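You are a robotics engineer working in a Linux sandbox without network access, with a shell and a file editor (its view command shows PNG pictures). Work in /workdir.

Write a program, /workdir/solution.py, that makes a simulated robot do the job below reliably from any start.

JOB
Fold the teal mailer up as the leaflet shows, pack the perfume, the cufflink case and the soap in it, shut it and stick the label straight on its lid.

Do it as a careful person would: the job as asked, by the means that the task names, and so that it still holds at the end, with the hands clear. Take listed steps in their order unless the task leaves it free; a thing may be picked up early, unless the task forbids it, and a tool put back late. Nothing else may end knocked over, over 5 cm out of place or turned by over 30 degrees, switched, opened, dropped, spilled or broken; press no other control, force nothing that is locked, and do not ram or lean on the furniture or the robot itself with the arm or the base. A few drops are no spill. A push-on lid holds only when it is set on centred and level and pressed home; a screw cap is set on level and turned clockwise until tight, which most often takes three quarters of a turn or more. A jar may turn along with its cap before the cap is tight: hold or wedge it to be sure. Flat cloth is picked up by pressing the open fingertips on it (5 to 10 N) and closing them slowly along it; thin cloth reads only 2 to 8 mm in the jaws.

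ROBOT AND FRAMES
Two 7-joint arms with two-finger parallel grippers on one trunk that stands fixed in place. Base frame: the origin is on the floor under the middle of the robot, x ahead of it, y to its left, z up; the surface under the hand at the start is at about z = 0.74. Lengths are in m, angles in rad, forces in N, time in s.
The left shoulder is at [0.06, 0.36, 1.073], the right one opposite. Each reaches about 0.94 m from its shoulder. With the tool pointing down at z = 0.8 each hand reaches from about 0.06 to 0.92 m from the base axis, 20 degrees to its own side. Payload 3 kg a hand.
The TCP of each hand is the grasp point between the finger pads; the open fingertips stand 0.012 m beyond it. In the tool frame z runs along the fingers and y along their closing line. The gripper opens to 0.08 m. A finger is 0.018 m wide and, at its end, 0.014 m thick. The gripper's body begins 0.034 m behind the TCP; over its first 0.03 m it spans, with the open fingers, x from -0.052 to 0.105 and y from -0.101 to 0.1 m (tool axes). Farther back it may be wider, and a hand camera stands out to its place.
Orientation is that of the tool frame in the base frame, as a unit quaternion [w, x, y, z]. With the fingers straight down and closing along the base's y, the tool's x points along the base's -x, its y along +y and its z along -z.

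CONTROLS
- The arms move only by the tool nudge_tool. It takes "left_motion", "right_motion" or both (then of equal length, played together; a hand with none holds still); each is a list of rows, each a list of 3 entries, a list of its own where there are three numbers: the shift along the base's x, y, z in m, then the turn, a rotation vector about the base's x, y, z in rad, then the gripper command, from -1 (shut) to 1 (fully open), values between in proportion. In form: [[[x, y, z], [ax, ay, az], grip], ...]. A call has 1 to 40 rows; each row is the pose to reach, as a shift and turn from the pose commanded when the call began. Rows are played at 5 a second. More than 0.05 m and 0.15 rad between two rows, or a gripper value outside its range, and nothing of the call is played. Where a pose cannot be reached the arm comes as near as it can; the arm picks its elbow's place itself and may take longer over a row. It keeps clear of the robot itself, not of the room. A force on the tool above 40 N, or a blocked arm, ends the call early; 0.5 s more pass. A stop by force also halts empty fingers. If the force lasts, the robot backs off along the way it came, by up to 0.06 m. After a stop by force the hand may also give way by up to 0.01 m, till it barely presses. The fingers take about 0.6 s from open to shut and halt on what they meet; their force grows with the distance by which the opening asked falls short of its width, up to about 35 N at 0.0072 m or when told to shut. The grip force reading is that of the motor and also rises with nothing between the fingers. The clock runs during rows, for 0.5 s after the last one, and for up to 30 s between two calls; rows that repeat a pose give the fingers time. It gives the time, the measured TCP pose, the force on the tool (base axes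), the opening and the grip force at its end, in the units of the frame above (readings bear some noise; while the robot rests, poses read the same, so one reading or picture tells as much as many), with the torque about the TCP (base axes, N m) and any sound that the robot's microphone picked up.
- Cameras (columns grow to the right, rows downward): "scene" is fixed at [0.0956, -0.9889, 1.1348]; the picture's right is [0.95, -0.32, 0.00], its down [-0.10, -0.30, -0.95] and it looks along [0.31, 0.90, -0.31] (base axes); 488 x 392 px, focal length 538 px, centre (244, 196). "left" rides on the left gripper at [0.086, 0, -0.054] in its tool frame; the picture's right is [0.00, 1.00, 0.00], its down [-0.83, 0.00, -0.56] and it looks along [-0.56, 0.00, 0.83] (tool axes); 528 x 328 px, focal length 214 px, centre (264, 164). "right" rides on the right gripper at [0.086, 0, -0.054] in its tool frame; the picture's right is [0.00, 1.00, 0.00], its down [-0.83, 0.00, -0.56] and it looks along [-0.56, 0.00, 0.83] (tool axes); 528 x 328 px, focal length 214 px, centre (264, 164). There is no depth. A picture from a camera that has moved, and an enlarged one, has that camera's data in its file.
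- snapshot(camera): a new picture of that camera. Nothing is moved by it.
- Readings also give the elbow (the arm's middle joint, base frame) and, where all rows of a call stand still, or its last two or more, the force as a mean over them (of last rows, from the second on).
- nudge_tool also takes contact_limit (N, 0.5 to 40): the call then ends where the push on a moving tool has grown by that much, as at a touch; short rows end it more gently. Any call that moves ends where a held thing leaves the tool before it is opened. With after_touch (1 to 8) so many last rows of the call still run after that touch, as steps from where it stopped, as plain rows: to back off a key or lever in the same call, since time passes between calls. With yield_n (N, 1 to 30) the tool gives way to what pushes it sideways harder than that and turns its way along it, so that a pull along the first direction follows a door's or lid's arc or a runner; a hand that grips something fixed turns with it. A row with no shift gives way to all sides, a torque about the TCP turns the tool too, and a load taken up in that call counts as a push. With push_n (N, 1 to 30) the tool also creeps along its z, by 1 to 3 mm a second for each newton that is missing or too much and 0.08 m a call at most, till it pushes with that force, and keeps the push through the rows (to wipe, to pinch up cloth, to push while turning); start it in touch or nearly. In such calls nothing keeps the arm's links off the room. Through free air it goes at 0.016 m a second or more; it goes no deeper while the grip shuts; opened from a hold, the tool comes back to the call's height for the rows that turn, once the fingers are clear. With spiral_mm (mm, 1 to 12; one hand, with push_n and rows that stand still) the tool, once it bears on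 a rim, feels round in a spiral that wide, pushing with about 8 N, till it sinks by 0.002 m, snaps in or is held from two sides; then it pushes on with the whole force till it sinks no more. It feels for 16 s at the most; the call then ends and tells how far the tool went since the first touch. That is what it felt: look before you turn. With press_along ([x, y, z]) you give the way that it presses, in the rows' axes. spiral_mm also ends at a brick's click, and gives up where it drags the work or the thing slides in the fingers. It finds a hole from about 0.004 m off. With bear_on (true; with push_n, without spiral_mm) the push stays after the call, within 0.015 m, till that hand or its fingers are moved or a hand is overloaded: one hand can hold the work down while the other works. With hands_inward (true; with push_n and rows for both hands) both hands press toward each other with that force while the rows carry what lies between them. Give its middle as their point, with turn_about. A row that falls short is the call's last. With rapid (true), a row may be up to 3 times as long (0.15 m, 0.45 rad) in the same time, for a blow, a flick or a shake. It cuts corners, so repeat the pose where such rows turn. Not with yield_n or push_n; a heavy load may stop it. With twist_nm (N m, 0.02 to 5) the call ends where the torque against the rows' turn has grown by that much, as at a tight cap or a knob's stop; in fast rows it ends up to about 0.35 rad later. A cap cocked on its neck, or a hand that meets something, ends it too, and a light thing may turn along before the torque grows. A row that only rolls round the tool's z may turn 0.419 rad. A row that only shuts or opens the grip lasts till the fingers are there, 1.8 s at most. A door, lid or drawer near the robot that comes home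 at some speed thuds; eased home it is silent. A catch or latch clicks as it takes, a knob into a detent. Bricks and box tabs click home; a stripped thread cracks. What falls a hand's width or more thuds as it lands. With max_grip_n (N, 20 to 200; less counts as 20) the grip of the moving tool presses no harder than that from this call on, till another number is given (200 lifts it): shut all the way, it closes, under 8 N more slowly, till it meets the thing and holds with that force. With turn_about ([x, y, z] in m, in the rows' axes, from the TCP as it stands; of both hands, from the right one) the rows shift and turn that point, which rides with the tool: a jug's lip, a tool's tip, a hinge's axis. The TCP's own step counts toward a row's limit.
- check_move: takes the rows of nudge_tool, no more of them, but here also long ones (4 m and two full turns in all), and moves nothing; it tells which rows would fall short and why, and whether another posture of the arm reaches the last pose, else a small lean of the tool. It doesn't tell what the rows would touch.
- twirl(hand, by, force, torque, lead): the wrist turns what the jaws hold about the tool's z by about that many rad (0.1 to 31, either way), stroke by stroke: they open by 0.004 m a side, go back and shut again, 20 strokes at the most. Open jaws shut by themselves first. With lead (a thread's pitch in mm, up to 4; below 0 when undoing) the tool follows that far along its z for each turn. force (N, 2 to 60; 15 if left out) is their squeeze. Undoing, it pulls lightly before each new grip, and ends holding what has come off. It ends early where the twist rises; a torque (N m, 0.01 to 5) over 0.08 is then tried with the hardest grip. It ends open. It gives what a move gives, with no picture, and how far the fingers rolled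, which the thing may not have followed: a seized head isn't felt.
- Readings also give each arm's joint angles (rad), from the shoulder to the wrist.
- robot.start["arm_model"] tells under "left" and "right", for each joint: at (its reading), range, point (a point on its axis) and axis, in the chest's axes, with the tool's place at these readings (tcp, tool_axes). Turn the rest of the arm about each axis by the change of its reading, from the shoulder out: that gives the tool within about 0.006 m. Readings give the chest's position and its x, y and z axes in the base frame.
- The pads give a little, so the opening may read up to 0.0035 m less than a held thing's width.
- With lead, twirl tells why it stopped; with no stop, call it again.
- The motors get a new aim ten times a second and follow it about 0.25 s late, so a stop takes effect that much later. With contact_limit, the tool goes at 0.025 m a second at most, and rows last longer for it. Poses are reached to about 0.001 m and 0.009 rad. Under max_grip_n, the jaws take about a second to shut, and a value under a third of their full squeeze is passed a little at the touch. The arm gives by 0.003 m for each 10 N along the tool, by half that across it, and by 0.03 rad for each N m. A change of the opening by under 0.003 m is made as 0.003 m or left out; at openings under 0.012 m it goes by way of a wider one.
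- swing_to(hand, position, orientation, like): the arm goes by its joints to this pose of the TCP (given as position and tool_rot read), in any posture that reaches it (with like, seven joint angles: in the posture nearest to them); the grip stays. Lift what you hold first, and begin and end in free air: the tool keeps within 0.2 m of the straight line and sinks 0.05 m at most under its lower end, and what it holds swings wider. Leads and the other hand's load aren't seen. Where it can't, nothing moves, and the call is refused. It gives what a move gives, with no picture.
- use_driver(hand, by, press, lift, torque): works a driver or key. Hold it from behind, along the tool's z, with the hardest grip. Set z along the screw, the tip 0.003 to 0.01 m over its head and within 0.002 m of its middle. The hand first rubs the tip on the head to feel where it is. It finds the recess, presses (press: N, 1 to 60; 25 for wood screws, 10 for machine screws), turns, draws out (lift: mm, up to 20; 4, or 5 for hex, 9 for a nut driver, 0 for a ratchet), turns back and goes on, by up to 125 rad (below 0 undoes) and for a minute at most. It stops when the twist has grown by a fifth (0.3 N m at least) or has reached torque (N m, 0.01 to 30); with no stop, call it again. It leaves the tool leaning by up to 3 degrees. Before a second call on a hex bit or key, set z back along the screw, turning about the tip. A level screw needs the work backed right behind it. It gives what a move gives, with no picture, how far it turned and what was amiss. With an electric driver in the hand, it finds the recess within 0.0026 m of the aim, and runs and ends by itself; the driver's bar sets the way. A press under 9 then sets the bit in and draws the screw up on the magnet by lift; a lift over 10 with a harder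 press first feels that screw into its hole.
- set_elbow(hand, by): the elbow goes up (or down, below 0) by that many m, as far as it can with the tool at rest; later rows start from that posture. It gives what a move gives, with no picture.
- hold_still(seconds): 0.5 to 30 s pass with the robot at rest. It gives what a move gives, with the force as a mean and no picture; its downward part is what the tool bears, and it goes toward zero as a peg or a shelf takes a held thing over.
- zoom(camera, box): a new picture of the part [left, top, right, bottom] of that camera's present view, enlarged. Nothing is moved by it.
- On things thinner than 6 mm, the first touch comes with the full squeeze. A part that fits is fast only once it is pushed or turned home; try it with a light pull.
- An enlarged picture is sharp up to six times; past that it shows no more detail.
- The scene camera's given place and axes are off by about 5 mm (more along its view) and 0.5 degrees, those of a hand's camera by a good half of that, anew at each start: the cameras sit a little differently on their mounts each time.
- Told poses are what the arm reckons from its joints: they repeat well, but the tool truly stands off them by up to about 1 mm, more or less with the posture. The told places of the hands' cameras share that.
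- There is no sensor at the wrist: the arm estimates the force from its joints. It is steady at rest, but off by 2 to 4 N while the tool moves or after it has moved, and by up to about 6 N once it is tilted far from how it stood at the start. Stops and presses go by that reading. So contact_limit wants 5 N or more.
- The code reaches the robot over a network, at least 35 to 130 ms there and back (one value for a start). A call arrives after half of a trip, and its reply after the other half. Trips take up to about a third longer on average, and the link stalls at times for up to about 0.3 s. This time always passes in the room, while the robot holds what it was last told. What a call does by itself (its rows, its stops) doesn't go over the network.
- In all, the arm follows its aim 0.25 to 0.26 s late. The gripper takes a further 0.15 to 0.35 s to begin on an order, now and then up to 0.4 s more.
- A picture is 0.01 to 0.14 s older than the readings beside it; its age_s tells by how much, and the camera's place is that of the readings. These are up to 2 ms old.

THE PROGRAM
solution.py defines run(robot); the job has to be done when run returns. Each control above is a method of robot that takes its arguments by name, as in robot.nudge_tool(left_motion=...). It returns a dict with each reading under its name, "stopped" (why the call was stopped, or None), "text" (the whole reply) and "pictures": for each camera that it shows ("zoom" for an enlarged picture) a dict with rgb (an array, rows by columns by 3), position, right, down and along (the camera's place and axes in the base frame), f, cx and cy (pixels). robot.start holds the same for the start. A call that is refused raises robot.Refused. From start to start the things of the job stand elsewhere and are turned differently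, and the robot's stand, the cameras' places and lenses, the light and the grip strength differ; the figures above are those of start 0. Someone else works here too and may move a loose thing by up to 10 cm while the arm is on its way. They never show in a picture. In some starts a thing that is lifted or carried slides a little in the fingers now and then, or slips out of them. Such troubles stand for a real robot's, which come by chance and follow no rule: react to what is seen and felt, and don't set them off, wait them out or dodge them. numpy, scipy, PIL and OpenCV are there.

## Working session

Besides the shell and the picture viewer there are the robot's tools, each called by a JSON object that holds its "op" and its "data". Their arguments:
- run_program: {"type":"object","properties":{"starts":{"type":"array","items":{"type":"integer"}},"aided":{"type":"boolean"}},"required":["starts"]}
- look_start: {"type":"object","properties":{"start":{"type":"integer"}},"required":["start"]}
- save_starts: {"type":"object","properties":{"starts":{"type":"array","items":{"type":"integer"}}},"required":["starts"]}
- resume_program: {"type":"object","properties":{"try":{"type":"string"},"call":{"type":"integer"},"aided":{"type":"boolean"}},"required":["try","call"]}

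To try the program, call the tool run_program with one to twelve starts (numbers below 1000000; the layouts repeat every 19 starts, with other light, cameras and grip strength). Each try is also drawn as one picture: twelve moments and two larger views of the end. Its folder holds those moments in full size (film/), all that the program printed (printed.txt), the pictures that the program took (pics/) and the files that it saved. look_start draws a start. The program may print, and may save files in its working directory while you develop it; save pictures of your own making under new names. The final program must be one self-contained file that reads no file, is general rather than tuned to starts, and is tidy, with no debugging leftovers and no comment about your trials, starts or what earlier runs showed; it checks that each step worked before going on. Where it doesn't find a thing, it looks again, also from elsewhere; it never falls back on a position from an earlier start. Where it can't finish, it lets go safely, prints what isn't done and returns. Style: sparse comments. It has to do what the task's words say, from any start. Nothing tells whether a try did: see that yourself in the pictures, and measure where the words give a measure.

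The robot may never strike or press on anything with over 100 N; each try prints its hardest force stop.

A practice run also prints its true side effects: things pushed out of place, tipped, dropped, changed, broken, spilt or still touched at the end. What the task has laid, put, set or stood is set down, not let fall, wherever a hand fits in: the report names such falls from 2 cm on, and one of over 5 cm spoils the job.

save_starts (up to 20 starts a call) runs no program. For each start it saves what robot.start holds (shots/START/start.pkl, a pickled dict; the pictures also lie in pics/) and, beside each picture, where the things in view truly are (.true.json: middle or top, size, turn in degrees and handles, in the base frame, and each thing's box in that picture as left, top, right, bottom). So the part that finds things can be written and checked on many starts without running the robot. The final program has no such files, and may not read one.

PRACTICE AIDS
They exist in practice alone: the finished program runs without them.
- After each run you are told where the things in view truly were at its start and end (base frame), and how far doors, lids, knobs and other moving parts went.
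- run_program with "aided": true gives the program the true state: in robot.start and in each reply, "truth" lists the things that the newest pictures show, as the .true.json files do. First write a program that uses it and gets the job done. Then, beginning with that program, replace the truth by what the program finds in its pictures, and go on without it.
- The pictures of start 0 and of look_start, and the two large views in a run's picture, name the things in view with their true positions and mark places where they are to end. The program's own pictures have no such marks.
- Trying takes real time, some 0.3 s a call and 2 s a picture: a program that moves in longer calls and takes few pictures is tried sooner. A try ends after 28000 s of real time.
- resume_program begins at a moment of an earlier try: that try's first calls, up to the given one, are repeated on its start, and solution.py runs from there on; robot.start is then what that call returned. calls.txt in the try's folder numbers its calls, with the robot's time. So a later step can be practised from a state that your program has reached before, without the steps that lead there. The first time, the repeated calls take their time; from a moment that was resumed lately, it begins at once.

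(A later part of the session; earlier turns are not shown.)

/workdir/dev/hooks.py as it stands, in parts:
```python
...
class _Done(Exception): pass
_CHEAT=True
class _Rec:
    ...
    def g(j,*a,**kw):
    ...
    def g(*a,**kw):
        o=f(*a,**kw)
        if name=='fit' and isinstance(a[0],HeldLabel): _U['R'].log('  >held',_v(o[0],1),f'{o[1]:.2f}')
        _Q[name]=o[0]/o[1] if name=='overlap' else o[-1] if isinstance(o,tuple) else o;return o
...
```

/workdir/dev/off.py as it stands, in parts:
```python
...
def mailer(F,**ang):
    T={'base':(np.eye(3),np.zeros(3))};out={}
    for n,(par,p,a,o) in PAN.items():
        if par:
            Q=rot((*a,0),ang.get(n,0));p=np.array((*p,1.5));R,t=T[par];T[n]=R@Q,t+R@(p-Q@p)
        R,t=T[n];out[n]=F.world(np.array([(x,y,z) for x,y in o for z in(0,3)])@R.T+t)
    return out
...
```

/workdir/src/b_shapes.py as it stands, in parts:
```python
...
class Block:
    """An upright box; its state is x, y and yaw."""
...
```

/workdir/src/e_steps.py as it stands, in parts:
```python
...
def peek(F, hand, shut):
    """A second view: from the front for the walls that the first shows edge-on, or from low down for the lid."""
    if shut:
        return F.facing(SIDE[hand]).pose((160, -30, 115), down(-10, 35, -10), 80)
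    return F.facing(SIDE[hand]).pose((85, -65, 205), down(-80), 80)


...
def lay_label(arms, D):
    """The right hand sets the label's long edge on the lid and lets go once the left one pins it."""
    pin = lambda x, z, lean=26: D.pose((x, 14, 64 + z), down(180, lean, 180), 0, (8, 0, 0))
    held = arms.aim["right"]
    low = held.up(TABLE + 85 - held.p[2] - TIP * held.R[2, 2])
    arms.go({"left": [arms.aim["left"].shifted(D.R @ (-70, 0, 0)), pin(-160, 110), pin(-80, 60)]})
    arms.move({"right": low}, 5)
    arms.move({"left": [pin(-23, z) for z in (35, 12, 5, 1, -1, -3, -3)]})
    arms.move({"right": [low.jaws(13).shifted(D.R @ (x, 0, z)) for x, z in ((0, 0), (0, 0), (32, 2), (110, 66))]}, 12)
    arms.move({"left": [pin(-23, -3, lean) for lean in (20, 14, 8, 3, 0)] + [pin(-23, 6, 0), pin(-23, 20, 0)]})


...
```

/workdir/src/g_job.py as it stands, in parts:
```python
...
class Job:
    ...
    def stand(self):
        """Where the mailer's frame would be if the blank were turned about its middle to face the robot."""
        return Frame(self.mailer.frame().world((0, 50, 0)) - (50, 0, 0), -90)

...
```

View /tmp/m.png

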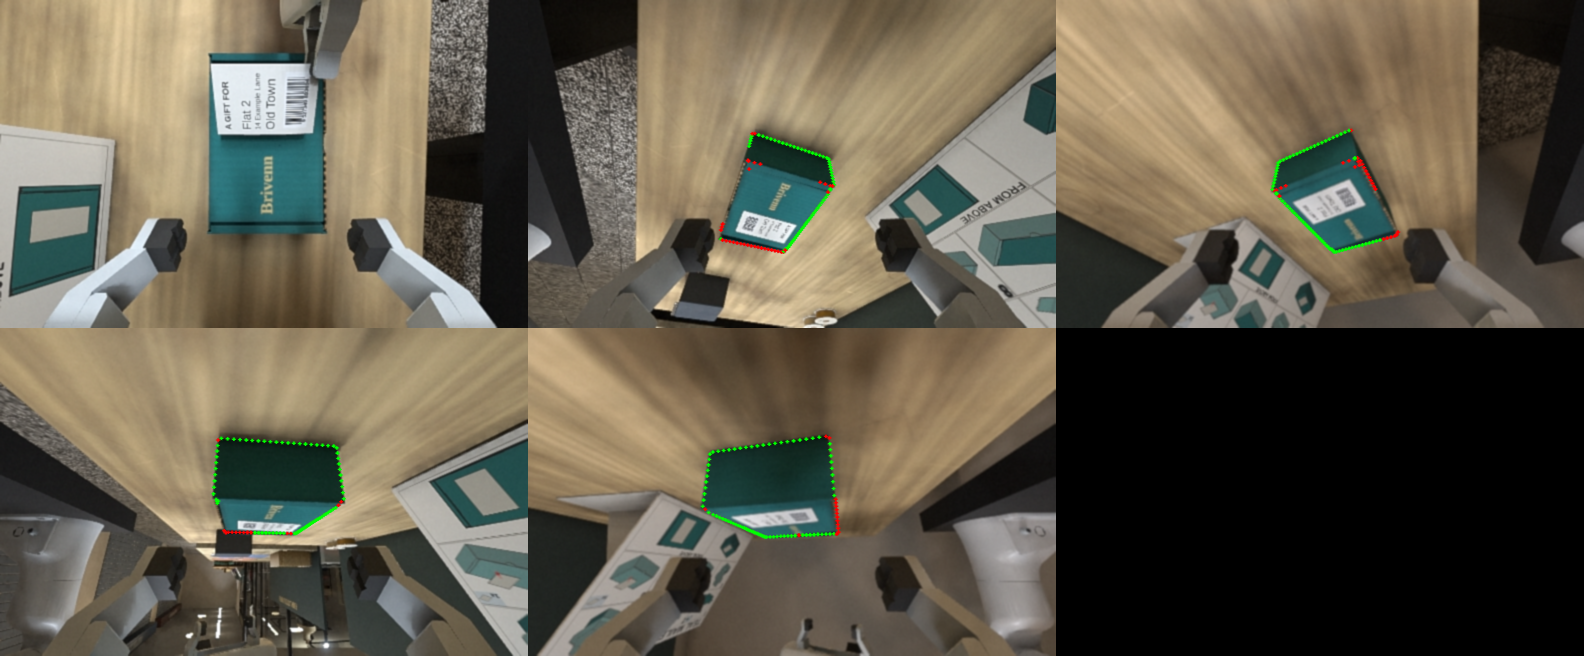

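```bash
cd /workdir; sed -i 's/D.pose((x, 14, 64 + z)/D.pose((x, 22, 64 + z)/; s/pin(-23, /pin(-20, /g' src/e_steps.py; sed -i 's/^_CHEAT=True/_CHEAT=False/' dev/hooks.py; ./ed <<'E'
@@ g_
                m.state = state
=>
                m.state = state
                m["lid"] = min(m["lid"], 90)
E
sed -n 40,80p dev/fake.py
```

```text
                if d: s.flag((where+f':{i}' if len(sys.argv)>2 else where.split('+')[0])+(j.pinching or ' ')[0],d[0][1]+'/'+d[0][2],d[0][0],27)
        return s.reply()
    def swing_to(s,hand,like,**kw): s.q[hand]=np.array(like);s.t+=4;s.swings+=1;return s.reply()
    swings=0
class J(Job):
    def survey(s):
        l=s.l;s.mailer.state[:3]=l[0];s.true=s.mailer.state.copy()
        for b,v in zip(s.goods+[s.label],l[1:5]): b.state=np.array(v,float)
        s.arms.go({h:s.lookout(h) for h in HANDS});s.arms.go({h:s.lookout(h,480,240,0,0) for h in HANDS});s.room=Room(*l[5:],s.label);s.look();s.trail=[]
    def picture(s,h): return None
    def look(s,**e):
        for n,a in e.items(): s.mailer[n]=a
        if np.abs(s.true-s.mailer.state)[:3].max()>1: s.trail.append(','.join(f'{v:.0f}' for v in s.mailer.state[:3]))
        s.true=s.mailer.state.copy();s.views({h:ready(s.stand(),h) for h in HANDS if h!=s.pinching})
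        for h in HANDS:
            if h!=s.pinching and s.mailer['front']>20: s.views({h:peek(s.stand(),h)});s.arms.visit({h:ready(s.stand(),h)})
    def find(s,b,*a): s.cur=b;return True
    def check_grip(s,*a): pass
    def park(s,g,st): s.trail.append(f'{g.name[:4]}>{st[0]:.0f},{st[1]:.0f}');r=super().park(g,st);s.cur=0;return r
if __name__=='__main__':
  for k in map(int,sys.argv[1:2]):
    R=Fake();j=J(R);R.job=j;j.l=L[k];R.lastw=''
    try:
        for f in(j.fold_up,j.pack,j.shut,j.stick): f()
    except Trouble as e: print('TROUBLE',e)
    print(f'== {k} t={R.t:.0f} calls={R.n} swings={R.swings}',*[f'{n}:{s.spot[0]:.0f},{s.spot[1]:.0f}({s.cost(s.spot[None,:2])[0]:.0f})' for n,s in j.stages.items()]);print('  ',*j.trail)
    print('  ','; '.join(f'{w} {a} {v:.0f}' for (w,a),v in R.bad.items()),flush=True)
```

```bash
cd /workdir; ./ed <<'E'
@@ /workdir/dev/fake.py
peek(s.stand(),h)
=>
peek(s.stand(),h,s.mailer['lid']>60)
@@ /workdir/dev/fake.py
    def check_grip(s,*a): pass
=>
    def check_grip(s,*a): pass
    def stow(s,g): super().stow(g);g.done=1
    def packed(s,g): return hasattr(g,'done')
    def straighten(s,D): s.on=Block('','',(9,9,0));s.on.state=s.mailer.state
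    def stuck(s): return getattr(s,'on',None)
E
time ./fk 3 6 9 10 15 16 17 5
```

```text
Traceback (most recent call last):
  File "/workdir/dev/fake.py", line 65, in <module>
    R=Fake();j=J(R);R.job=j;j.l=L[k];R.lastw=''
                                ~^^^
KeyError: 3
Traceback (most recent call last):
  File "/workdir/dev/fake.py", line 65, in <module>
    R=Fake();j=J(R);R.job=j;j.l=L[k];R.lastw=''
                                ~^^^
KeyError: 6
Traceback (most recent call last):
  File "/workdir/dev/fake.py", line 65, in <module>
    R=Fake();j=J(R);R.job=j;j.l=L[k];R.lastw=''
                                ~^^^
KeyError: 9
Traceback (most recent call last):
  File "/workdir/dev/fake.py", line 65, in <module>
    R=Fake();j=J(R);R.job=j;j.l=L[k];R.lastw=''
                                ~^^^
KeyError: 10
Traceback (most recent call last):
  File "/workdir/dev/fake.py", line 65, in <module>
    R=Fake();j=J(R);R.job=j;j.l=L[k];R.lastw=''
                                ~^^^
KeyError: 15
== 16 t=925 calls=325 swings=20 lift:385,-15(7) front:460,-5(1) back:440,0(5) left:500,0(2) right:500,0(3) finish:500,0(0)
   perf>421,370 cuff>581,350 soap>501,430 448,-51,-195 416,-5,-158 392,10,-120 385,-15,-90 460,-5,-90 440,0,-90 500,0,-90
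   visit+4 l j3 6; curl_sider knob/lobe 20; fold_ears+11 r j6 -22; fold_ears+7 r j6 -19; fold_ears+9 r j5 -10; fold_ears+10 r j5 -5; fold_ears+10 r j6 -20; fold_ears+11 r j5 -4; visit+4 r j5 -1; visit+4 r j6 -26; set_down+2 l right top -0; set_down+2 l right inner -0; set_down+3 l right top -0; set_down+3 l right inner -0
Traceback (most recent call last):
  File "/workdir/dev/fake.py", line 65, in <module>
    R=Fake();j=J(R);R.job=j;j.l=L[k];R.lastw=''
                                ~^^^
KeyError: 17
== 5 t=903 calls=320 swings=18 lift:390,-35(8) front:460,-5(1) back:440,-20(6) left:495,-10(3) right:495,-10(8) finish:495,-10(0)
   soap>589,338 perf>449,358 cuff>529,438 427,-83,-15 400,-65,-52 390,-35,-90 460,-5,-90 440,-20,-90 495,-10,-90
   shove+10 r right back ear 4; shove+10 r right wing -1; shove+11 r right wing 0; curl_sider knob/lobe 21; set_down+2 l right top -0; set_down+2 l right inner -0; set_down+3 l right top -0; set_down+3 l right inner -0
real	0m56.327s
user	1m45.859s
sys	0m0.720s
```

```bash
cd /workdir; ./build
```

```text
(no output)
```

{"op": "run_program", "data": {"starts": [2,3,4,5,9,13,16,18], "aided": true}}

```text
start 2: the program ran to its end; ended at 711 s after 368 calls; force stops 1, the hardest at 40 N; side effects: cufflink case was let fall 3 cm into its place; picture: runs/074_start2/film.png
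truly, at the start (base frame, m): teal mailer middle [0.49, -0.272, 0.741], turned 72.0 degrees; perfume middle [0.465, 0.142, 0.751], turned -93.0 degrees; teal mailer inside top [0.487, -0.271, 0.743], turned 72.0 degrees; cufflink case middle [0.41, 0.026, 0.75], turned -59.0 degrees; soap middle [0.309, 0.09, 0.749], turned -34.0 degrees; label middle [0.348, -0.549, 0.815], turned -94.0 degrees; teal mailer right inner wall middle [0.55, -0.093, 0.741], turned to 0.0 degrees (shut 90.0, open 0.0); teal mailer right wall top middle [0.539, -0.125, 0.741], turned to 0.0 degrees (shut 90.0, open 0.0); teal mailer left back ear middle [0.371, -0.352, 0.741], turned to 0.0 degrees (shut 90.0, open 0.0); teal mailer right back ear middle [0.442, -0.137, 0.741], turned to 0.0 degrees (shut 90.0, open 0.0); teal mailer right outer wall middle [0.529, -0.157, 0.741], turned to -0.0 degrees (shut 90.0, open 0.0); teal mailer left outer wall middle [0.452, -0.387, 0.741], turned to -0.0 degrees (shut 90.0, open 0.0); teal mailer left wall top middle [0.441, -0.42, 0.741], turned to 0.0 degrees (shut 90.0, open 0.0); teal mailer left lid wing middle [0.289, -0.313, 0.741], turned to 0.0 degrees (shut 90.0, open 0.0); teal mailer left inner wall middle [0.431, -0.451, 0.741], turned to 0.0 degrees (shut 90.0, open 0.0); teal mailer back wall middle [0.405, -0.244, 0.741], turned to -0.0 degrees (shut 90.0, open 0.0)
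truly, at the end (base frame, m): teal mailer middle [0.51, 0.029, 0.741], turned -90.0 degrees; perfume middle [0.518, 0.07, 0.754], turned -5.0 degrees; teal mailer inside top [0.514, 0.029, 0.743], turned -90.0 degrees; cufflink case middle [0.544, 0.146, 0.75], turned -90.0 degrees; soap middle [0.437, 0.37, 0.749], turned -91.0 degrees; label middle [0.348, -0.549, 0.815], turned -94.0 degrees; teal mailer tuck flap middle [0.567, 0.029, 0.944], turned to 1.3 degrees (shut 90.0, open 0.0); teal mailer left lid wing middle [0.562, 0.13, 0.861], turned to 17.5 degrees (shut 90.0, open 0.0); teal mailer left wall top middle [0.51, 0.116, 0.803], turned to 79.4 degrees (shut 90.0, open 0.0); teal mailer lid middle [0.569, 0.029, 0.86], turned to 0.7 degrees (shut 90.0, open 0.0); teal mailer right lid wing middle [0.569, -0.073, 0.861], turned to -1.3 degrees (shut 90.0, open 0.0); teal mailer left inner wall middle [0.51, 0.112, 0.774], turned to 99.8 degrees (shut 90.0, open 0.0); teal mailer right wall top middle [0.51, -0.059, 0.803], turned to 78.2 degrees (shut 90.0, open 0.0); teal mailer left outer wall middle [0.51, 0.12, 0.772], turned to 89.6 degrees (shut 90.0, open 0.0); teal mailer front wall middle [0.451, 0.029, 0.772], turned to 90.0 degrees (shut 90.0, open 0.0); teal mailer right outer wall middle [0.51, -0.062, 0.772], turned to 89.7 degrees (shut 90.0, open 0.0)
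truly, parts that move: teal mailer right inner wall turns from 90 (shut) to 0 (open) degrees: 0 at the start, 0 to 126.1 on the way, 101 at the end; teal mailer right wall top turns from 90 (shut) to 0 (open) degrees: 0 at the start, -0.1 to 79.7 on the way, 78.2 at the end; teal mailer left back ear turns from 90 (shut) to 0 (open) degrees: 0 at the start, -20.5 to 131.8 on the way, 89.5 at the end; teal mailer right back ear turns from 90 (shut) to 0 (open) degrees: 0 at the start, -20.5 to 139.1 on the way, 89.5 at the end; teal mailer right outer wall turns from 90 (shut) to 0 (open) degrees: -0 at the start, -0 to 90.6 on the way, 89.7 at the end; teal mailer left outer wall turns from 90 (shut) to 0 (open) degrees: -0 at the start, -0 to 90.4 on the way, 89.6 at the end; teal mailer left wall top turns from 90 (shut) to 0 (open) degrees: 0 at the start, 0 to 79.7 on the way, 79.4 at the end; teal mailer left lid wing turns from 90 (shut) to 0 (open) degrees: 0 at the start, 0 to 39.4 on the way, 17.5 at the end
Not done: pack it, shut it, label it (the cufflink case cannot be found).
15:the cufflink case could  t=711

start 3: the program ran to its end; ended at 561 s after 311 calls; force stops 1, the hardest at 43 N; side effects: none; picture: runs/074_start3/film.png
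truly, at the start (base frame, m): teal mailer middle [0.467, -0.25, 0.741], turned -85.0 degrees; perfume middle [0.579, 0.01, 0.751], turned -45.0 degrees; teal mailer inside top [0.471, -0.25, 0.743], turned -85.0 degrees; cufflink case middle [0.489, 0.081, 0.75], turned 93.0 degrees; soap middle [0.517, 0.198, 0.749], turned -66.0 degrees; label middle [0.635, -0.427, 0.815], turned -89.0 degrees; teal mailer right front ear middle [0.39, -0.371, 0.741], turned to -0.0 degrees (shut 90.0, open 0.0); teal mailer right outer wall middle [0.478, -0.371, 0.741], turned to -0.0 degrees (shut 90.0, open 0.0); teal mailer right wall top middle [0.481, -0.405, 0.741], turned to 0.0 degrees (shut 90.0, open 0.0); teal mailer right inner wall middle [0.485, -0.438, 0.741], turned to 0.0 degrees (shut 90.0, open 0.0); teal mailer front wall middle [0.379, -0.258, 0.741], turned to 0.0 degrees (shut 90.0, open 0.0); teal mailer left inner wall middle [0.45, -0.062, 0.741], turned to 0.0 degrees (shut 90.0, open 0.0); teal mailer right back ear middle [0.566, -0.355, 0.741], turned to 0.0 degrees (shut 90.0, open 0.0); teal mailer back wall middle [0.557, -0.242, 0.741], turned to -0.0 degrees (shut 90.0, open 0.0); teal mailer left wall top middle [0.453, -0.095, 0.741], turned to 0.0 degrees (shut 90.0, open 0.0); teal mailer left back ear middle [0.545, -0.129, 0.741], turned to 0.0 degrees (shut 90.0, open 0.0)
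truly, at the end (base frame, m): teal mailer middle [0.452, -0.048, 0.741], turned -96.0 degrees; perfume middle [0.68, 0.326, 0.751], turned 0.0 degrees; teal mailer inside top [0.456, -0.049, 0.743], turned -96.0 degrees; cufflink case middle [0.44, 0.366, 0.75], turned 90.0 degrees; soap middle [0.539, 0.346, 0.749], turned -90.0 degrees; label middle [0.635, -0.427, 0.815], turned -89.0 degrees; teal mailer left inner wall middle [0.467, 0.087, 0.789], turned to 69.6 degrees (shut 90.0, open 0.0); teal mailer right lid wing middle [0.533, -0.16, 0.856], turned to 0.1 degrees (shut 90.0, open 0.0); teal mailer left lid wing middle [0.55, 0.043, 0.858], turned to 16.2 degrees (shut 90.0, open 0.0); teal mailer left front ear middle [0.421, 0.05, 0.776], turned to 74.6 degrees (shut 90.0, open 0.0); teal mailer left wall top middle [0.469, 0.102, 0.762], turned to 39.6 degrees (shut 90.0, open 0.0); teal mailer left back ear middle [0.506, 0.042, 0.777], turned to 72.8 degrees (shut 90.0, open 0.0); teal mailer right front ear middle [0.37, -0.153, 0.769], turned to -8.2 degrees (shut 90.0, open 0.0); teal mailer left outer wall middle [0.465, 0.071, 0.75], turned to 16.4 degrees (shut 90.0, open 0.0); teal mailer right inner wall middle [0.431, -0.236, 0.742], turned to 0.1 degrees (shut 90.0, open 0.0); teal mailer right wall top middle [0.434, -0.203, 0.742], turned to -0.1 degrees (shut 90.0, open 0.0)
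truly, parts that move: teal mailer right front ear turns from 90 (shut) to 0 (open) degrees: -0 at the start, -21.9 to 0.1 on the way, -8.2 at the end; teal mailer right outer wall turns from 90 (shut) to 0 (open) degrees: -0 at the start, -0 to 0.9 on the way, 0 at the end; teal mailer right wall top turns from 90 (shut) to 0 (open) degrees: 0 at the start, -0.1 to 0.2 on the way, -0.1 at the end; teal mailer right inner wall turns from 90 (shut) to 0 (open) degrees: 0 at the start, 0 to 0.1 on the way, 0.1 at the end; teal mailer front wall turns from 90 (shut) to 0 (open) degrees: 0 at the start, 0 to 144.3 on the way, 76.9 at the end; teal mailer left inner wall turns from 90 (shut) to 0 (open) degrees: 0 at the start, 0 to 123.1 on the way, 69.6 at the end; teal mailer right back ear turns from 90 (shut) to 0 (open) degrees: 0 at the start, -17.6 to 0.1 on the way, -4.8 at the end; teal mailer back wall turns from 90 (shut) to 0 (open) degrees: -0 at the start, -0 to 144.1 on the way, 73 at the end
Not done: fold the mailer, pack it, shut it, label it (the mailer cannot be made out).
10:left t=561

start 4: the program ran to its end; ended at 222 s after 111 calls; force stops 2, the hardest at 50 N; side effects: none; picture: runs/074_start4/film.png
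truly, at the start (base frame, m): teal mailer middle [0.533, 0.03, 0.741], turned -21.0 degrees; perfume middle [0.394, 0.252, 0.751], turned -120.0 degrees; teal mailer inside top [0.534, 0.034, 0.743], turned -21.0 degrees; cufflink case middle [0.685, 0.363, 0.75], turned -68.0 degrees; soap middle [0.533, 0.372, 0.749], turned -71.0 degrees; label middle [0.535, -0.272, 0.815], turned -118.0 degrees; teal mailer tuck flap middle [0.627, 0.274, 0.741], turned to -0.0 degrees (shut 90.0, open 0.0); teal mailer left lid wing middle [0.502, 0.234, 0.741], turned to 0.0 degrees (shut 90.0, open 0.0); teal mailer lid middle [0.597, 0.196, 0.741], turned to -0.0 degrees (shut 90.0, open 0.0); teal mailer left front ear middle [0.395, -0.011, 0.741], turned to -0.0 degrees (shut 90.0, open 0.0); teal mailer front wall middle [0.501, -0.053, 0.741], turned to 0.0 degrees (shut 90.0, open 0.0); teal mailer left outer wall middle [0.42, 0.074, 0.741], turned to -0.0 degrees (shut 90.0, open 0.0); teal mailer left wall top middle [0.388, 0.086, 0.741], turned to 0.0 degrees (shut 90.0, open 0.0); teal mailer left back ear middle [0.459, 0.154, 0.741], turned to 0.0 degrees (shut 90.0, open 0.0); teal mailer left inner wall middle [0.357, 0.099, 0.741], turned to 0.0 degrees (shut 90.0, open 0.0); teal mailer right lid wing middle [0.693, 0.16, 0.741], turned to 0.0 degrees (shut 90.0, open 0.0)
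truly, at the end (base frame, m): teal mailer middle [0.407, -0.016, 0.742], turned -92.0 degrees; perfume middle [0.42, 0.41, 0.751], turned 180.0 degrees; teal mailer inside top [0.411, -0.017, 0.743], turned -92.0 degrees; cufflink case middle [0.685, 0.363, 0.75], turned -68.0 degrees; soap middle [0.56, 0.41, 0.749], turned -89.0 degrees; label middle [0.535, -0.272, 0.815], turned -118.0 degrees; teal mailer right inner wall middle [0.402, -0.205, 0.742], turned to -0.0 degrees (shut 90.0, open 0.0); teal mailer right wall top middle [0.403, -0.172, 0.742], turned to 0.3 degrees (shut 90.0, open 0.0); teal mailer left wall top middle [0.412, 0.139, 0.742], turned to 0.0 degrees (shut 90.0, open 0.0); teal mailer left inner wall middle [0.413, 0.172, 0.742], turned to -0.0 degrees (shut 90.0, open 0.0); teal mailer right outer wall middle [0.404, -0.138, 0.741], turned to -0.0 degrees (shut 90.0, open 0.0); teal mailer left outer wall middle [0.411, 0.105, 0.742], turned to 0.1 degrees (shut 90.0, open 0.0); teal mailer left front ear middle [0.323, 0.1, 0.742], turned to 0.0 degrees (shut 90.0, open 0.0); teal mailer right front ear middle [0.316, -0.127, 0.742], turned to 0.4 degrees (shut 90.0, open 0.0); teal mailer right back ear middle [0.49, -0.133, 0.752], turned to 0.0 degrees (shut 90.0, open 0.0); teal mailer left back ear middle [0.497, 0.095, 0.752], turned to 0.1 degrees (shut 90.0, open 0.0)
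truly, parts that move: teal mailer tuck flap turns from 90 (shut) to 0 (open) degrees: -0 at the start, -0.2 to -0 on the way, -0.2 at the end; teal mailer left lid wing turns from 90 (shut) to 0 (open) degrees: 0 at the start, 0 to 81.1 on the way, 48.5 at the end; teal mailer lid turns from 90 (shut) to 0 (open) degrees: -0 at the start, -2.5 to 5.9 on the way, -0.7 at the end; teal mailer left front ear turns from 90 (shut) to 0 (open) degrees: -0 at the start, -0 to -0 on the way, 0 at the end; teal mailer front wall turns from 90 (shut) to 0 (open) degrees: 0 at the start, 0 to 0.5 on the way, 0.5 at the end; teal mailer left outer wall turns from 90 (shut) to 0 (open) degrees: -0 at the start, -0 to 0.1 on the way, 0.1 at the end; teal mailer left wall top turns from 90 (shut) to 0 (open) degrees: 0 at the start, 0 to 0 on the way, 0 at the end; teal mailer left back ear turns from 90 (shut) to 0 (open) degrees: 0 at the start, 0 to 0.1 on the way, 0.1 at the end
Not done: fold the mailer, pack it, shut it, label it (the mailer's back would not fold).
5:lift_back t=222

start 5: the program ran to its end; ended at 40 s after 36 calls; force stops 0; side effects: none; picture: runs/074_start5/film.png
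truly, at the start (base frame, m): teal mailer middle [0.403, -0.129, 0.741], turned 25.0 degrees; perfume middle [0.445, 0.19, 0.751], turned 85.0 degrees; teal mailer inside top [0.402, -0.126, 0.743], turned 25.0 degrees; cufflink case middle [0.547, 0.139, 0.75], turned -161.0 degrees; soap middle [0.578, 0.264, 0.749], turned -14.0 degrees; label middle [0.438, -0.49, 0.815], turned -55.0 degrees; label feeder middle [0.472, -0.467, 0.777], turned -55.0 degrees; teal mailer right front ear middle [0.544, -0.161, 0.741], turned to -0.0 degrees (shut 90.0, open 0.0); teal mailer front wall middle [0.441, -0.21, 0.741], turned to 0.0 degrees (shut 90.0, open 0.0); teal mailer right lid wing middle [0.421, 0.076, 0.741], turned to 0.0 degrees (shut 90.0, open 0.0); leaflet middle [0.796, 0.134, 0.873], turned -81.0 degrees; teal mailer right back ear middle [0.469, -0.001, 0.741], turned to 0.0 degrees (shut 90.0, open 0.0); teal mailer left front ear middle [0.337, -0.257, 0.741], turned to -0.0 degrees (shut 90.0, open 0.0); teal mailer right outer wall middle [0.514, -0.078, 0.741], turned to -0.0 degrees (shut 90.0, open 0.0); teal mailer tuck flap middle [0.293, 0.108, 0.741], turned to -0.0 degrees (shut 90.0, open 0.0); teal mailer right wall top middle [0.544, -0.064, 0.741], turned to 0.0 degrees (shut 90.0, open 0.0)
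truly, at the end (base frame, m): teal mailer middle [0.403, -0.129, 0.741], turned 25.0 degrees; perfume middle [0.445, 0.19, 0.751], turned 85.0 degrees; teal mailer inside top [0.402, -0.126, 0.743], turned 25.0 degrees; cufflink case middle [0.547, 0.139, 0.75], turned -161.0 degrees; soap middle [0.578, 0.264, 0.749], turned -14.0 degrees; label middle [0.438, -0.49, 0.815], turned -55.0 degrees; teal mailer tuck flap middle [0.293, 0.108, 0.741], turned to -0.0 degrees (shut 90.0, open 0.0); teal mailer left front ear middle [0.337, -0.257, 0.741], turned to -0.0 degrees (shut 90.0, open 0.0); teal mailer lid middle [0.329, 0.032, 0.741], turned to -0.0 degrees (shut 90.0, open 0.0); teal mailer front wall middle [0.441, -0.21, 0.741], turned to 0.0 degrees (shut 90.0, open 0.0); teal mailer left outer wall middle [0.293, -0.18, 0.741], turned to -0.0 degrees (shut 90.0, open 0.0); teal mailer left wall top middle [0.262, -0.194, 0.741], turned to -0.0 degrees (shut 90.0, open 0.0); teal mailer left lid wing middle [0.236, -0.01, 0.741], turned to 0.0 degrees (shut 90.0, open 0.0); teal mailer left inner wall middle [0.232, -0.208, 0.741], turned to -0.0 degrees (shut 90.0, open 0.0); teal mailer right lid wing middle [0.421, 0.076, 0.741], turned to 0.0 degrees (shut 90.0, open 0.0); teal mailer back wall middle [0.366, -0.048, 0.741], turned to -0.0 degrees (shut 90.0, open 0.0)
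truly, parts that move: teal mailer right front ear turns from 90 (shut) to 0 (open) degrees: -0 at the start, -0 to -0 on the way, -0 at the end; teal mailer front wall turns from 90 (shut) to 0 (open) degrees: 0 at the start, 0 to 0 on the way, 0 at the end; teal mailer right lid wing turns from 90 (shut) to 0 (open) degrees: 0 at the start, 0 to 0 on the way, 0 at the end; teal mailer right back ear turns from 90 (shut) to 0 (open) degrees: 0 at the start, 0 to 0 on the way, 0 at the end; teal mailer left front ear turns from 90 (shut) to 0 (open) degrees: -0 at the start, -0 to -0 on the way, -0 at the end; teal mailer right outer wall turns from 90 (shut) to 0 (open) degrees: -0 at the start, -0 to -0 on the way, -0 at the end; teal mailer tuck flap turns from 90 (shut) to 0 (open) degrees: -0 at the start, -0 to -0 on the way, -0 at the end; teal mailer right wall top turns from 90 (shut) to 0 (open) degrees: 0 at the start, 0 to 0 on the way, 0 at the end
Not done: fold the mailer, pack it, shut it, label it (the mailer, the goods and the label were not all found).
1:survey t=39

start 9: the program ran to its end; ended at 441 s after 221 calls; force stops 0; side effects: none; picture: runs/074_start9/film.png
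truly, at the start (base frame, m): teal mailer middle [0.521, 0.024, 0.741], turned -122.0 degrees; perfume middle [0.691, 0.272, 0.751], turned 139.0 degrees; teal mailer inside top [0.525, 0.022, 0.743], turned -122.0 degrees; cufflink case middle [0.472, 0.348, 0.75], turned -145.0 degrees; soap middle [0.726, 0.109, 0.749], turned -31.0 degrees; label middle [0.534, -0.399, 0.815], turned -60.0 degrees; teal mailer right back ear middle [0.537, -0.119, 0.741], turned to 0.0 degrees (shut 90.0, open 0.0); teal mailer right outer wall middle [0.458, -0.079, 0.741], turned to -0.0 degrees (shut 90.0, open 0.0); teal mailer right wall top middle [0.44, -0.108, 0.741], turned to 0.0 degrees (shut 90.0, open 0.0); teal mailer right inner wall middle [0.422, -0.136, 0.741], turned to 0.0 degrees (shut 90.0, open 0.0); teal mailer right lid wing middle [0.62, -0.156, 0.741], turned to 0.0 degrees (shut 90.0, open 0.0); teal mailer back wall middle [0.598, -0.023, 0.741], turned to -0.0 degrees (shut 90.0, open 0.0); teal mailer right front ear middle [0.387, -0.026, 0.741], turned to -0.0 degrees (shut 90.0, open 0.0); teal mailer lid middle [0.672, -0.069, 0.741], turned to -0.0 degrees (shut 90.0, open 0.0); label feeder middle [0.569, -0.378, 0.777], turned -60.0 degrees; teal mailer front wall middle [0.446, 0.071, 0.741], turned to 0.0 degrees (shut 90.0, open 0.0)
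truly, at the end (base frame, m): teal mailer middle [0.5, 0.047, 0.741], turned -89.0 degrees; perfume middle [0.693, 0.358, 0.751], turned 180.0 degrees; teal mailer inside top [0.504, 0.047, 0.743], turned -89.0 degrees; cufflink case middle [0.472, 0.348, 0.75], turned -145.0 degrees; soap middle [0.573, 0.379, 0.749], turned -90.0 degrees; label middle [0.534, -0.399, 0.815], turned -60.0 degrees; teal mailer left lid wing middle [0.555, 0.15, 0.861], turned to 15.6 degrees (shut 90.0, open 0.0); teal mailer right lid wing middle [0.565, -0.053, 0.861], turned to 1.0 degrees (shut 90.0, open 0.0); teal mailer left wall top middle [0.499, 0.135, 0.803], turned to 77.2 degrees (shut 90.0, open 0.0); teal mailer tuck flap middle [0.565, 0.049, 0.944], turned to 1.4 degrees (shut 90.0, open 0.0); teal mailer lid middle [0.563, 0.049, 0.86], turned to 0.5 degrees (shut 90.0, open 0.0); teal mailer right inner wall middle [0.503, -0.111, 0.783], turned to 16.5 degrees (shut 90.0, open 0.0); teal mailer left inner wall middle [0.499, 0.131, 0.774], turned to 102.0 degrees (shut 90.0, open 0.0); teal mailer left outer wall middle [0.499, 0.138, 0.772], turned to 89.7 degrees (shut 90.0, open 0.0); teal mailer right front ear middle [0.439, -0.067, 0.771], turned to -11.4 degrees (shut 90.0, open 0.0); teal mailer left back ear middle [0.533, 0.136, 0.772], turned to 89.5 degrees (shut 90.0, open 0.0)
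truly, parts that move: teal mailer right back ear turns from 90 (shut) to 0 (open) degrees: 0 at the start, -18.2 to 61.4 on the way, 56.2 at the end; teal mailer right outer wall turns from 90 (shut) to 0 (open) degrees: -0 at the start, -0 to 18.5 on the way, 18.5 at the end; teal mailer right wall top turns from 90 (shut) to 0 (open) degrees: 0 at the start, -0.1 to 77.6 on the way, 61 at the end; teal mailer right inner wall turns from 90 (shut) to 0 (open) degrees: 0 at the start, 0 to 35.7 on the way, 16.5 at the end; teal mailer right lid wing turns from 90 (shut) to 0 (open) degrees: 0 at the start, 0 to 1 on the way, 1 at the end; teal mailer back wall turns from 90 (shut) to 0 (open) degrees: -0 at the start, -0 to 144.3 on the way, 87.9 at the end; teal mailer right front ear turns from 90 (shut) to 0 (open) degrees: -0 at the start, -27.6 to -0 on the way, -11.4 at the end; teal mailer lid turns from 90 (shut) to 0 (open) degrees: -0 at the start, -0.6 to 5.3 on the way, 0.5 at the end
Not done: fold the mailer, pack it, shut it, label it (the mailer cannot be made out).
12:curl_side t=441

start 13: the program ran to its end; ended at 913 s after 435 calls; force stops 0; side effects: none; picture: runs/074_start13/film.png
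truly, at the start (base frame, m): teal mailer middle [0.384, 0.046, 0.741], turned -105.0 degrees; perfume middle [0.35, 0.379, 0.751], turned -155.0 degrees; teal mailer inside top [0.387, 0.045, 0.743], turned -105.0 degrees; cufflink case middle [0.492, 0.363, 0.75], turned 98.0 degrees; soap middle [0.567, 0.214, 0.749], turned 152.0 degrees; label middle [0.528, -0.254, 0.815], turned -112.0 degrees; teal mailer right back ear middle [0.438, -0.086, 0.741], turned to 0.0 degrees (shut 90.0, open 0.0); teal mailer right lid wing middle [0.528, -0.099, 0.741], turned to 0.0 degrees (shut 90.0, open 0.0); teal mailer back wall middle [0.47, 0.023, 0.741], turned to -0.0 degrees (shut 90.0, open 0.0); teal mailer lid middle [0.555, -0.001, 0.741], turned to -0.0 degrees (shut 90.0, open 0.0); teal mailer right outer wall middle [0.351, -0.071, 0.741], turned to -0.0 degrees (shut 90.0, open 0.0); teal mailer right wall top middle [0.342, -0.103, 0.741], turned to 0.0 degrees (shut 90.0, open 0.0); teal mailer tuck flap middle [0.636, -0.023, 0.741], turned to -0.0 degrees (shut 90.0, open 0.0); teal mailer right inner wall middle [0.333, -0.135, 0.741], turned to 0.0 degrees (shut 90.0, open 0.0); teal mailer left lid wing middle [0.583, 0.097, 0.741], turned to 0.0 degrees (shut 90.0, open 0.0); label feeder middle [0.567, -0.269, 0.777], turned -112.0 degrees
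truly, at the end (base frame, m): label middle [0.448, 0.09, 0.802], turned -88.0 degrees; teal mailer right wall top middle [0.448, 0.037, 0.803], turned to 79.1 degrees (shut 90.0, open 0.0); teal mailer left wall top middle [0.442, 0.212, 0.803], turned to 78.0 degrees (shut 90.0, open 0.0); teal mailer right outer wall middle [0.448, 0.033, 0.772], turned to 89.6 degrees (shut 90.0, open 0.0); teal mailer left outer wall middle [0.442, 0.215, 0.772], turned to 89.7 degrees (shut 90.0, open 0.0); teal mailer right lid wing middle [0.448, 0.045, 0.778], turned to 91.1 degrees (shut 90.0, open 0.0); teal mailer right inner wall middle [0.448, 0.04, 0.774], turned to 100.1 degrees (shut 90.0, open 0.0); teal mailer left inner wall middle [0.442, 0.208, 0.774], turned to 101.1 degrees (shut 90.0, open 0.0); teal mailer lid middle [0.446, 0.124, 0.8], turned to 91.5 degrees (shut 90.0, open 0.0); teal mailer front wall middle [0.386, 0.122, 0.772], turned to 89.5 degrees (shut 90.0, open 0.0); teal mailer tuck flap middle [0.389, 0.122, 0.771], turned to 88.1 degrees (shut 90.0, open 0.0); teal mailer back wall middle [0.503, 0.126, 0.772], turned to 90.8 degrees (shut 90.0, open 0.0); label feeder middle [0.567, -0.269, 0.777], turned -112.0 degrees; leaflet middle [0.762, 0.165, 0.873], turned -86.0 degrees
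truly, parts that move: teal mailer right back ear turns from 90 (shut) to 0 (open) degrees: 0 at the start, -18.7 to 139.4 on the way, 89.5 at the end; teal mailer right lid wing turns from 90 (shut) to 0 (open) degrees: 0 at the start, -1.4 to 160.5 on the way, 91.1 at the end; teal mailer back wall turns from 90 (shut) to 0 (open) degrees: -0 at the start, -0 to 144.6 on the way, 90.8 at the end; teal mailer lid turns from 90 (shut) to 0 (open) degrees: -0 at the start, -1.6 to 91.5 on the way, 91.5 at the end; teal mailer right outer wall turns from 90 (shut) to 0 (open) degrees: -0 at the start, -0 to 90.5 on the way, 89.6 at the end; teal mailer right wall top turns from 90 (shut) to 0 (open) degrees: 0 at the start, -0.3 to 80.4 on the way, 79.1 at the end; teal mailer tuck flap turns from 90 (shut) to 0 (open) degrees: -0 at the start, -0.5 to 103.4 on the way, 88.1 at the end; teal mailer right inner wall turns from 90 (shut) to 0 (open) degrees: 0 at the start, 0 to 127.7 on the way, 100.1 at the end
20:stick t=913

start 16: the program ran to its end; ended at 917 s after 456 calls; force stops 0; side effects: none; picture: runs/074_start16/film.png
truly, at the start (base frame, m): teal mailer middle [0.472, -0.152, 0.741], turned 128.0 degrees; perfume middle [0.422, 0.263, 0.751], turned -171.0 degrees; teal mailer inside top [0.469, -0.154, 0.743], turned 128.0 degrees; cufflink case middle [0.503, 0.171, 0.75], turned -146.0 degrees; soap middle [0.33, 0.169, 0.749], turned 2.0 degrees; label middle [0.401, -0.466, 0.815], turned -124.0 degrees; teal mailer left outer wall middle [0.547, -0.247, 0.741], turned to -0.0 degrees (shut 90.0, open 0.0); teal mailer left wall top middle [0.568, -0.274, 0.741], turned to 0.0 degrees (shut 90.0, open 0.0);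 teal mailer left inner wall middle [0.588, -0.3, 0.741], turned to 0.0 degrees (shut 90.0, open 0.0); teal mailer left back ear middle [0.473, -0.295, 0.741], turned to 0.0 degrees (shut 90.0, open 0.0); teal mailer left front ear middle [0.611, -0.187, 0.741], turned to -0.0 degrees (shut 90.0, open 0.0); teal mailer back wall middle [0.401, -0.207, 0.741], turned to -0.0 degrees (shut 90.0, open 0.0); teal mailer left lid wing middle [0.394, -0.342, 0.741], turned to 0.0 degrees (shut 90.0, open 0.0); teal mailer front wall middle [0.542, -0.097, 0.741], turned to 0.0 degrees (shut 90.0, open 0.0); teal mailer lid middle [0.332, -0.261, 0.741], turned to -0.0 degrees (shut 90.0, open 0.0); label feeder middle [0.435, -0.489, 0.777], turned -124.0 degrees
truly, at the end (base frame, m): label middle [0.491, -0.043, 0.802], turned -87.0 degrees; teal mailer right wall top middle [0.491, -0.099, 0.803], turned to 78.6 degrees (shut 90.0, open 0.0); teal mailer left wall top middle [0.487, 0.077, 0.803], turned to 77.6 degrees (shut 90.0, open 0.0); teal mailer right outer wall middle [0.491, -0.102, 0.772], turned to 89.7 degrees (shut 90.0, open 0.0); teal mailer left outer wall middle [0.487, 0.08, 0.772], turned to 89.7 degrees (shut 90.0, open 0.0); teal mailer right lid wing middle [0.491, -0.09, 0.778], turned to 90.6 degrees (shut 90.0, open 0.0); teal mailer right inner wall middle [0.491, -0.095, 0.774], turned to 100.6 degrees (shut 90.0, open 0.0); teal mailer left inner wall middle [0.488, 0.073, 0.774], turned to 101.5 degrees (shut 90.0, open 0.0); teal mailer lid middle [0.49, -0.011, 0.8], turned to 91.5 degrees (shut 90.0, open 0.0); teal mailer front wall middle [0.43, -0.012, 0.772], turned to 89.5 degrees (shut 90.0, open 0.0); teal mailer tuck flap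 middle [0.433, -0.012, 0.771], turned to 88.1 degrees (shut 90.0, open 0.0); teal mailer back wall middle [0.548, -0.01, 0.772], turned to 90.8 degrees (shut 90.0, open 0.0); label feeder middle [0.436, -0.489, 0.777], turned -124.0 degrees; leaflet middle [0.789, 0.122, 0.873], turned -88.0 degrees
truly, parts that move: teal mailer left outer wall turns from 90 (shut) to 0 (open) degrees: -0 at the start, -0 to 90.4 on the way, 89.7 at the end; teal mailer left wall top turns from 90 (shut) to 0 (open) degrees: 0 at the start, 0 to 79.5 on the way, 77.6 at the end; teal mailer left inner wall turns from 90 (shut) to 0 (open) degrees: 0 at the start, 0 to 125.3 on the way, 101.5 at the end; teal mailer left back ear turns from 90 (shut) to 0 (open) degrees: 0 at the start, -18.9 to 133.5 on the way, 89.5 at the end; teal mailer left front ear turns from 90 (shut) to 0 (open) degrees: -0 at the start, -21.1 to 145.6 on the way, 89.5 at the end; teal mailer back wall turns from 90 (shut) to 0 (open) degrees: -0 at the start, -0 to 144.6 on the way, 90.8 at the end; teal mailer left lid wing turns from 90 (shut) to 0 (open) degrees: 0 at the start, 0 to 160.1 on the way, 90.7 at the end; teal mailer front wall turns from 90 (shut) to 0 (open) degrees: 0 at the start, 0 to 144 on the way, 89.5 at the end
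20:stick t=917

start 18: the program ran to its end; ended at 744 s after 396 calls; force stops 4, the hardest at 96 N; side effects: none; picture: runs/074_start18/film.png
truly, at the start (base frame, m): teal mailer middle [0.349, -0.145, 0.741], turned -73.0 degrees; perfume middle [0.404, 0.208, 0.751], turned -17.0 degrees; teal mailer inside top [0.353, -0.143, 0.743], turned -73.0 degrees; cufflink case middle [0.525, 0.199, 0.75], turned -146.0 degrees; soap middle [0.571, 0.321, 0.749], turned 76.0 degrees; label middle [0.323, -0.536, 0.815], turned -86.0 degrees; leaflet middle [0.77, 0.012, 0.873], turned -82.0 degrees; teal mailer right inner wall middle [0.404, -0.325, 0.741], turned to 0.0 degrees (shut 90.0, open 0.0); teal mailer right back ear middle [0.466, -0.228, 0.741], turned to 0.0 degrees (shut 90.0, open 0.0); teal mailer right wall top middle [0.394, -0.293, 0.741], turned to 0.0 degrees (shut 90.0, open 0.0); teal mailer right lid wing middle [0.549, -0.19, 0.741], turned to 0.0 degrees (shut 90.0, open 0.0); teal mailer right outer wall middle [0.384, -0.261, 0.741], turned to -0.0 degrees (shut 90.0, open 0.0); teal mailer left lid wing middle [0.49, 0.005, 0.741], turned to 0.0 degrees (shut 90.0, open 0.0); teal mailer tuck flap middle [0.599, -0.068, 0.741], turned to -0.0 degrees (shut 90.0, open 0.0); label feeder middle [0.364, -0.533, 0.777], turned -86.0 degrees; teal mailer right front ear middle [0.298, -0.279, 0.741], turned to -0.0 degrees (shut 90.0, open 0.0)
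truly, at the end (base frame, m): teal mailer middle [0.461, -0.009, 0.741], turned -95.0 degrees; perfume middle [0.479, 0.024, 0.754], turned -5.0 degrees; teal mailer inside top [0.465, -0.01, 0.743], turned -95.0 degrees; cufflink case middle [0.54, 0.13, 0.75], turned -68.0 degrees; soap middle [0.571, 0.321, 0.749], turned 76.0 degrees; label middle [0.323, -0.536, 0.815], turned -86.0 degrees; teal mailer right lid wing middle [0.501, -0.115, 0.86], turned to 0.5 degrees (shut 90.0, open 0.0); teal mailer tuck flap middle [0.496, -0.013, 0.942], turned to 5.0 degrees (shut 90.0, open 0.0); teal mailer right wall top middle [0.453, -0.097, 0.803], turned to 77.5 degrees (shut 90.0, open 0.0); teal mailer left lid wing middle [0.511, 0.087, 0.859], turned to 21.5 degrees (shut 90.0, open 0.0); teal mailer lid middle [0.51, -0.014, 0.859], turned to 7.5 degrees (shut 90.0, open 0.0); teal mailer right outer wall middle [0.452, -0.1, 0.772], turned to 89.7 degrees (shut 90.0, open 0.0); teal mailer right inner wall middle [0.453, -0.093, 0.774], turned to 101.7 degrees (shut 90.0, open 0.0); teal mailer left wall top middle [0.468, 0.078, 0.803], turned to 87.7 degrees (shut 90.0, open 0.0); teal mailer left front ear middle [0.436, 0.081, 0.77], turned to 89.5 degrees (shut 90.0, open 0.0); teal mailer left outer wall middle [0.469, 0.081, 0.772], turned to 89.6 degrees (shut 90.0, open 0.0)
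truly, parts that move: teal mailer right inner wall turns from 90 (shut) to 0 (open) degrees: 0 at the start, 0 to 125.9 on the way, 101.7 at the end; teal mailer right back ear turns from 90 (shut) to 0 (open) degrees: 0 at the start, -19.8 to 138.3 on the way, 89.5 at the end; teal mailer right wall top turns from 90 (shut) to 0 (open) degrees: 0 at the start, -0.1 to 79.5 on the way, 77.5 at the end; teal mailer right lid wing turns from 90 (shut) to 0 (open) degrees: 0 at the start, -1.3 to 1 on the way, 0.5 at the end; teal mailer right outer wall turns from 90 (shut) to 0 (open) degrees: -0 at the start, -0 to 90.5 on the way, 89.7 at the end; teal mailer left lid wing turns from 90 (shut) to 0 (open) degrees: 0 at the start, 0 to 36.2 on the way, 21.5 at the end; teal mailer tuck flap turns from 90 (shut) to 0 (open) degrees: -0 at the start, -1.1 to 5 on the way, 5 at the end; teal mailer right front ear turns from 90 (shut) to 0 (open) degrees: -0 at the start, -22.9 to 149.1 on the way, 89.5 at the end
Not done: pack it, shut it, label it (the cufflink case could not be packed).
15:the cufflink case could  t=744
```

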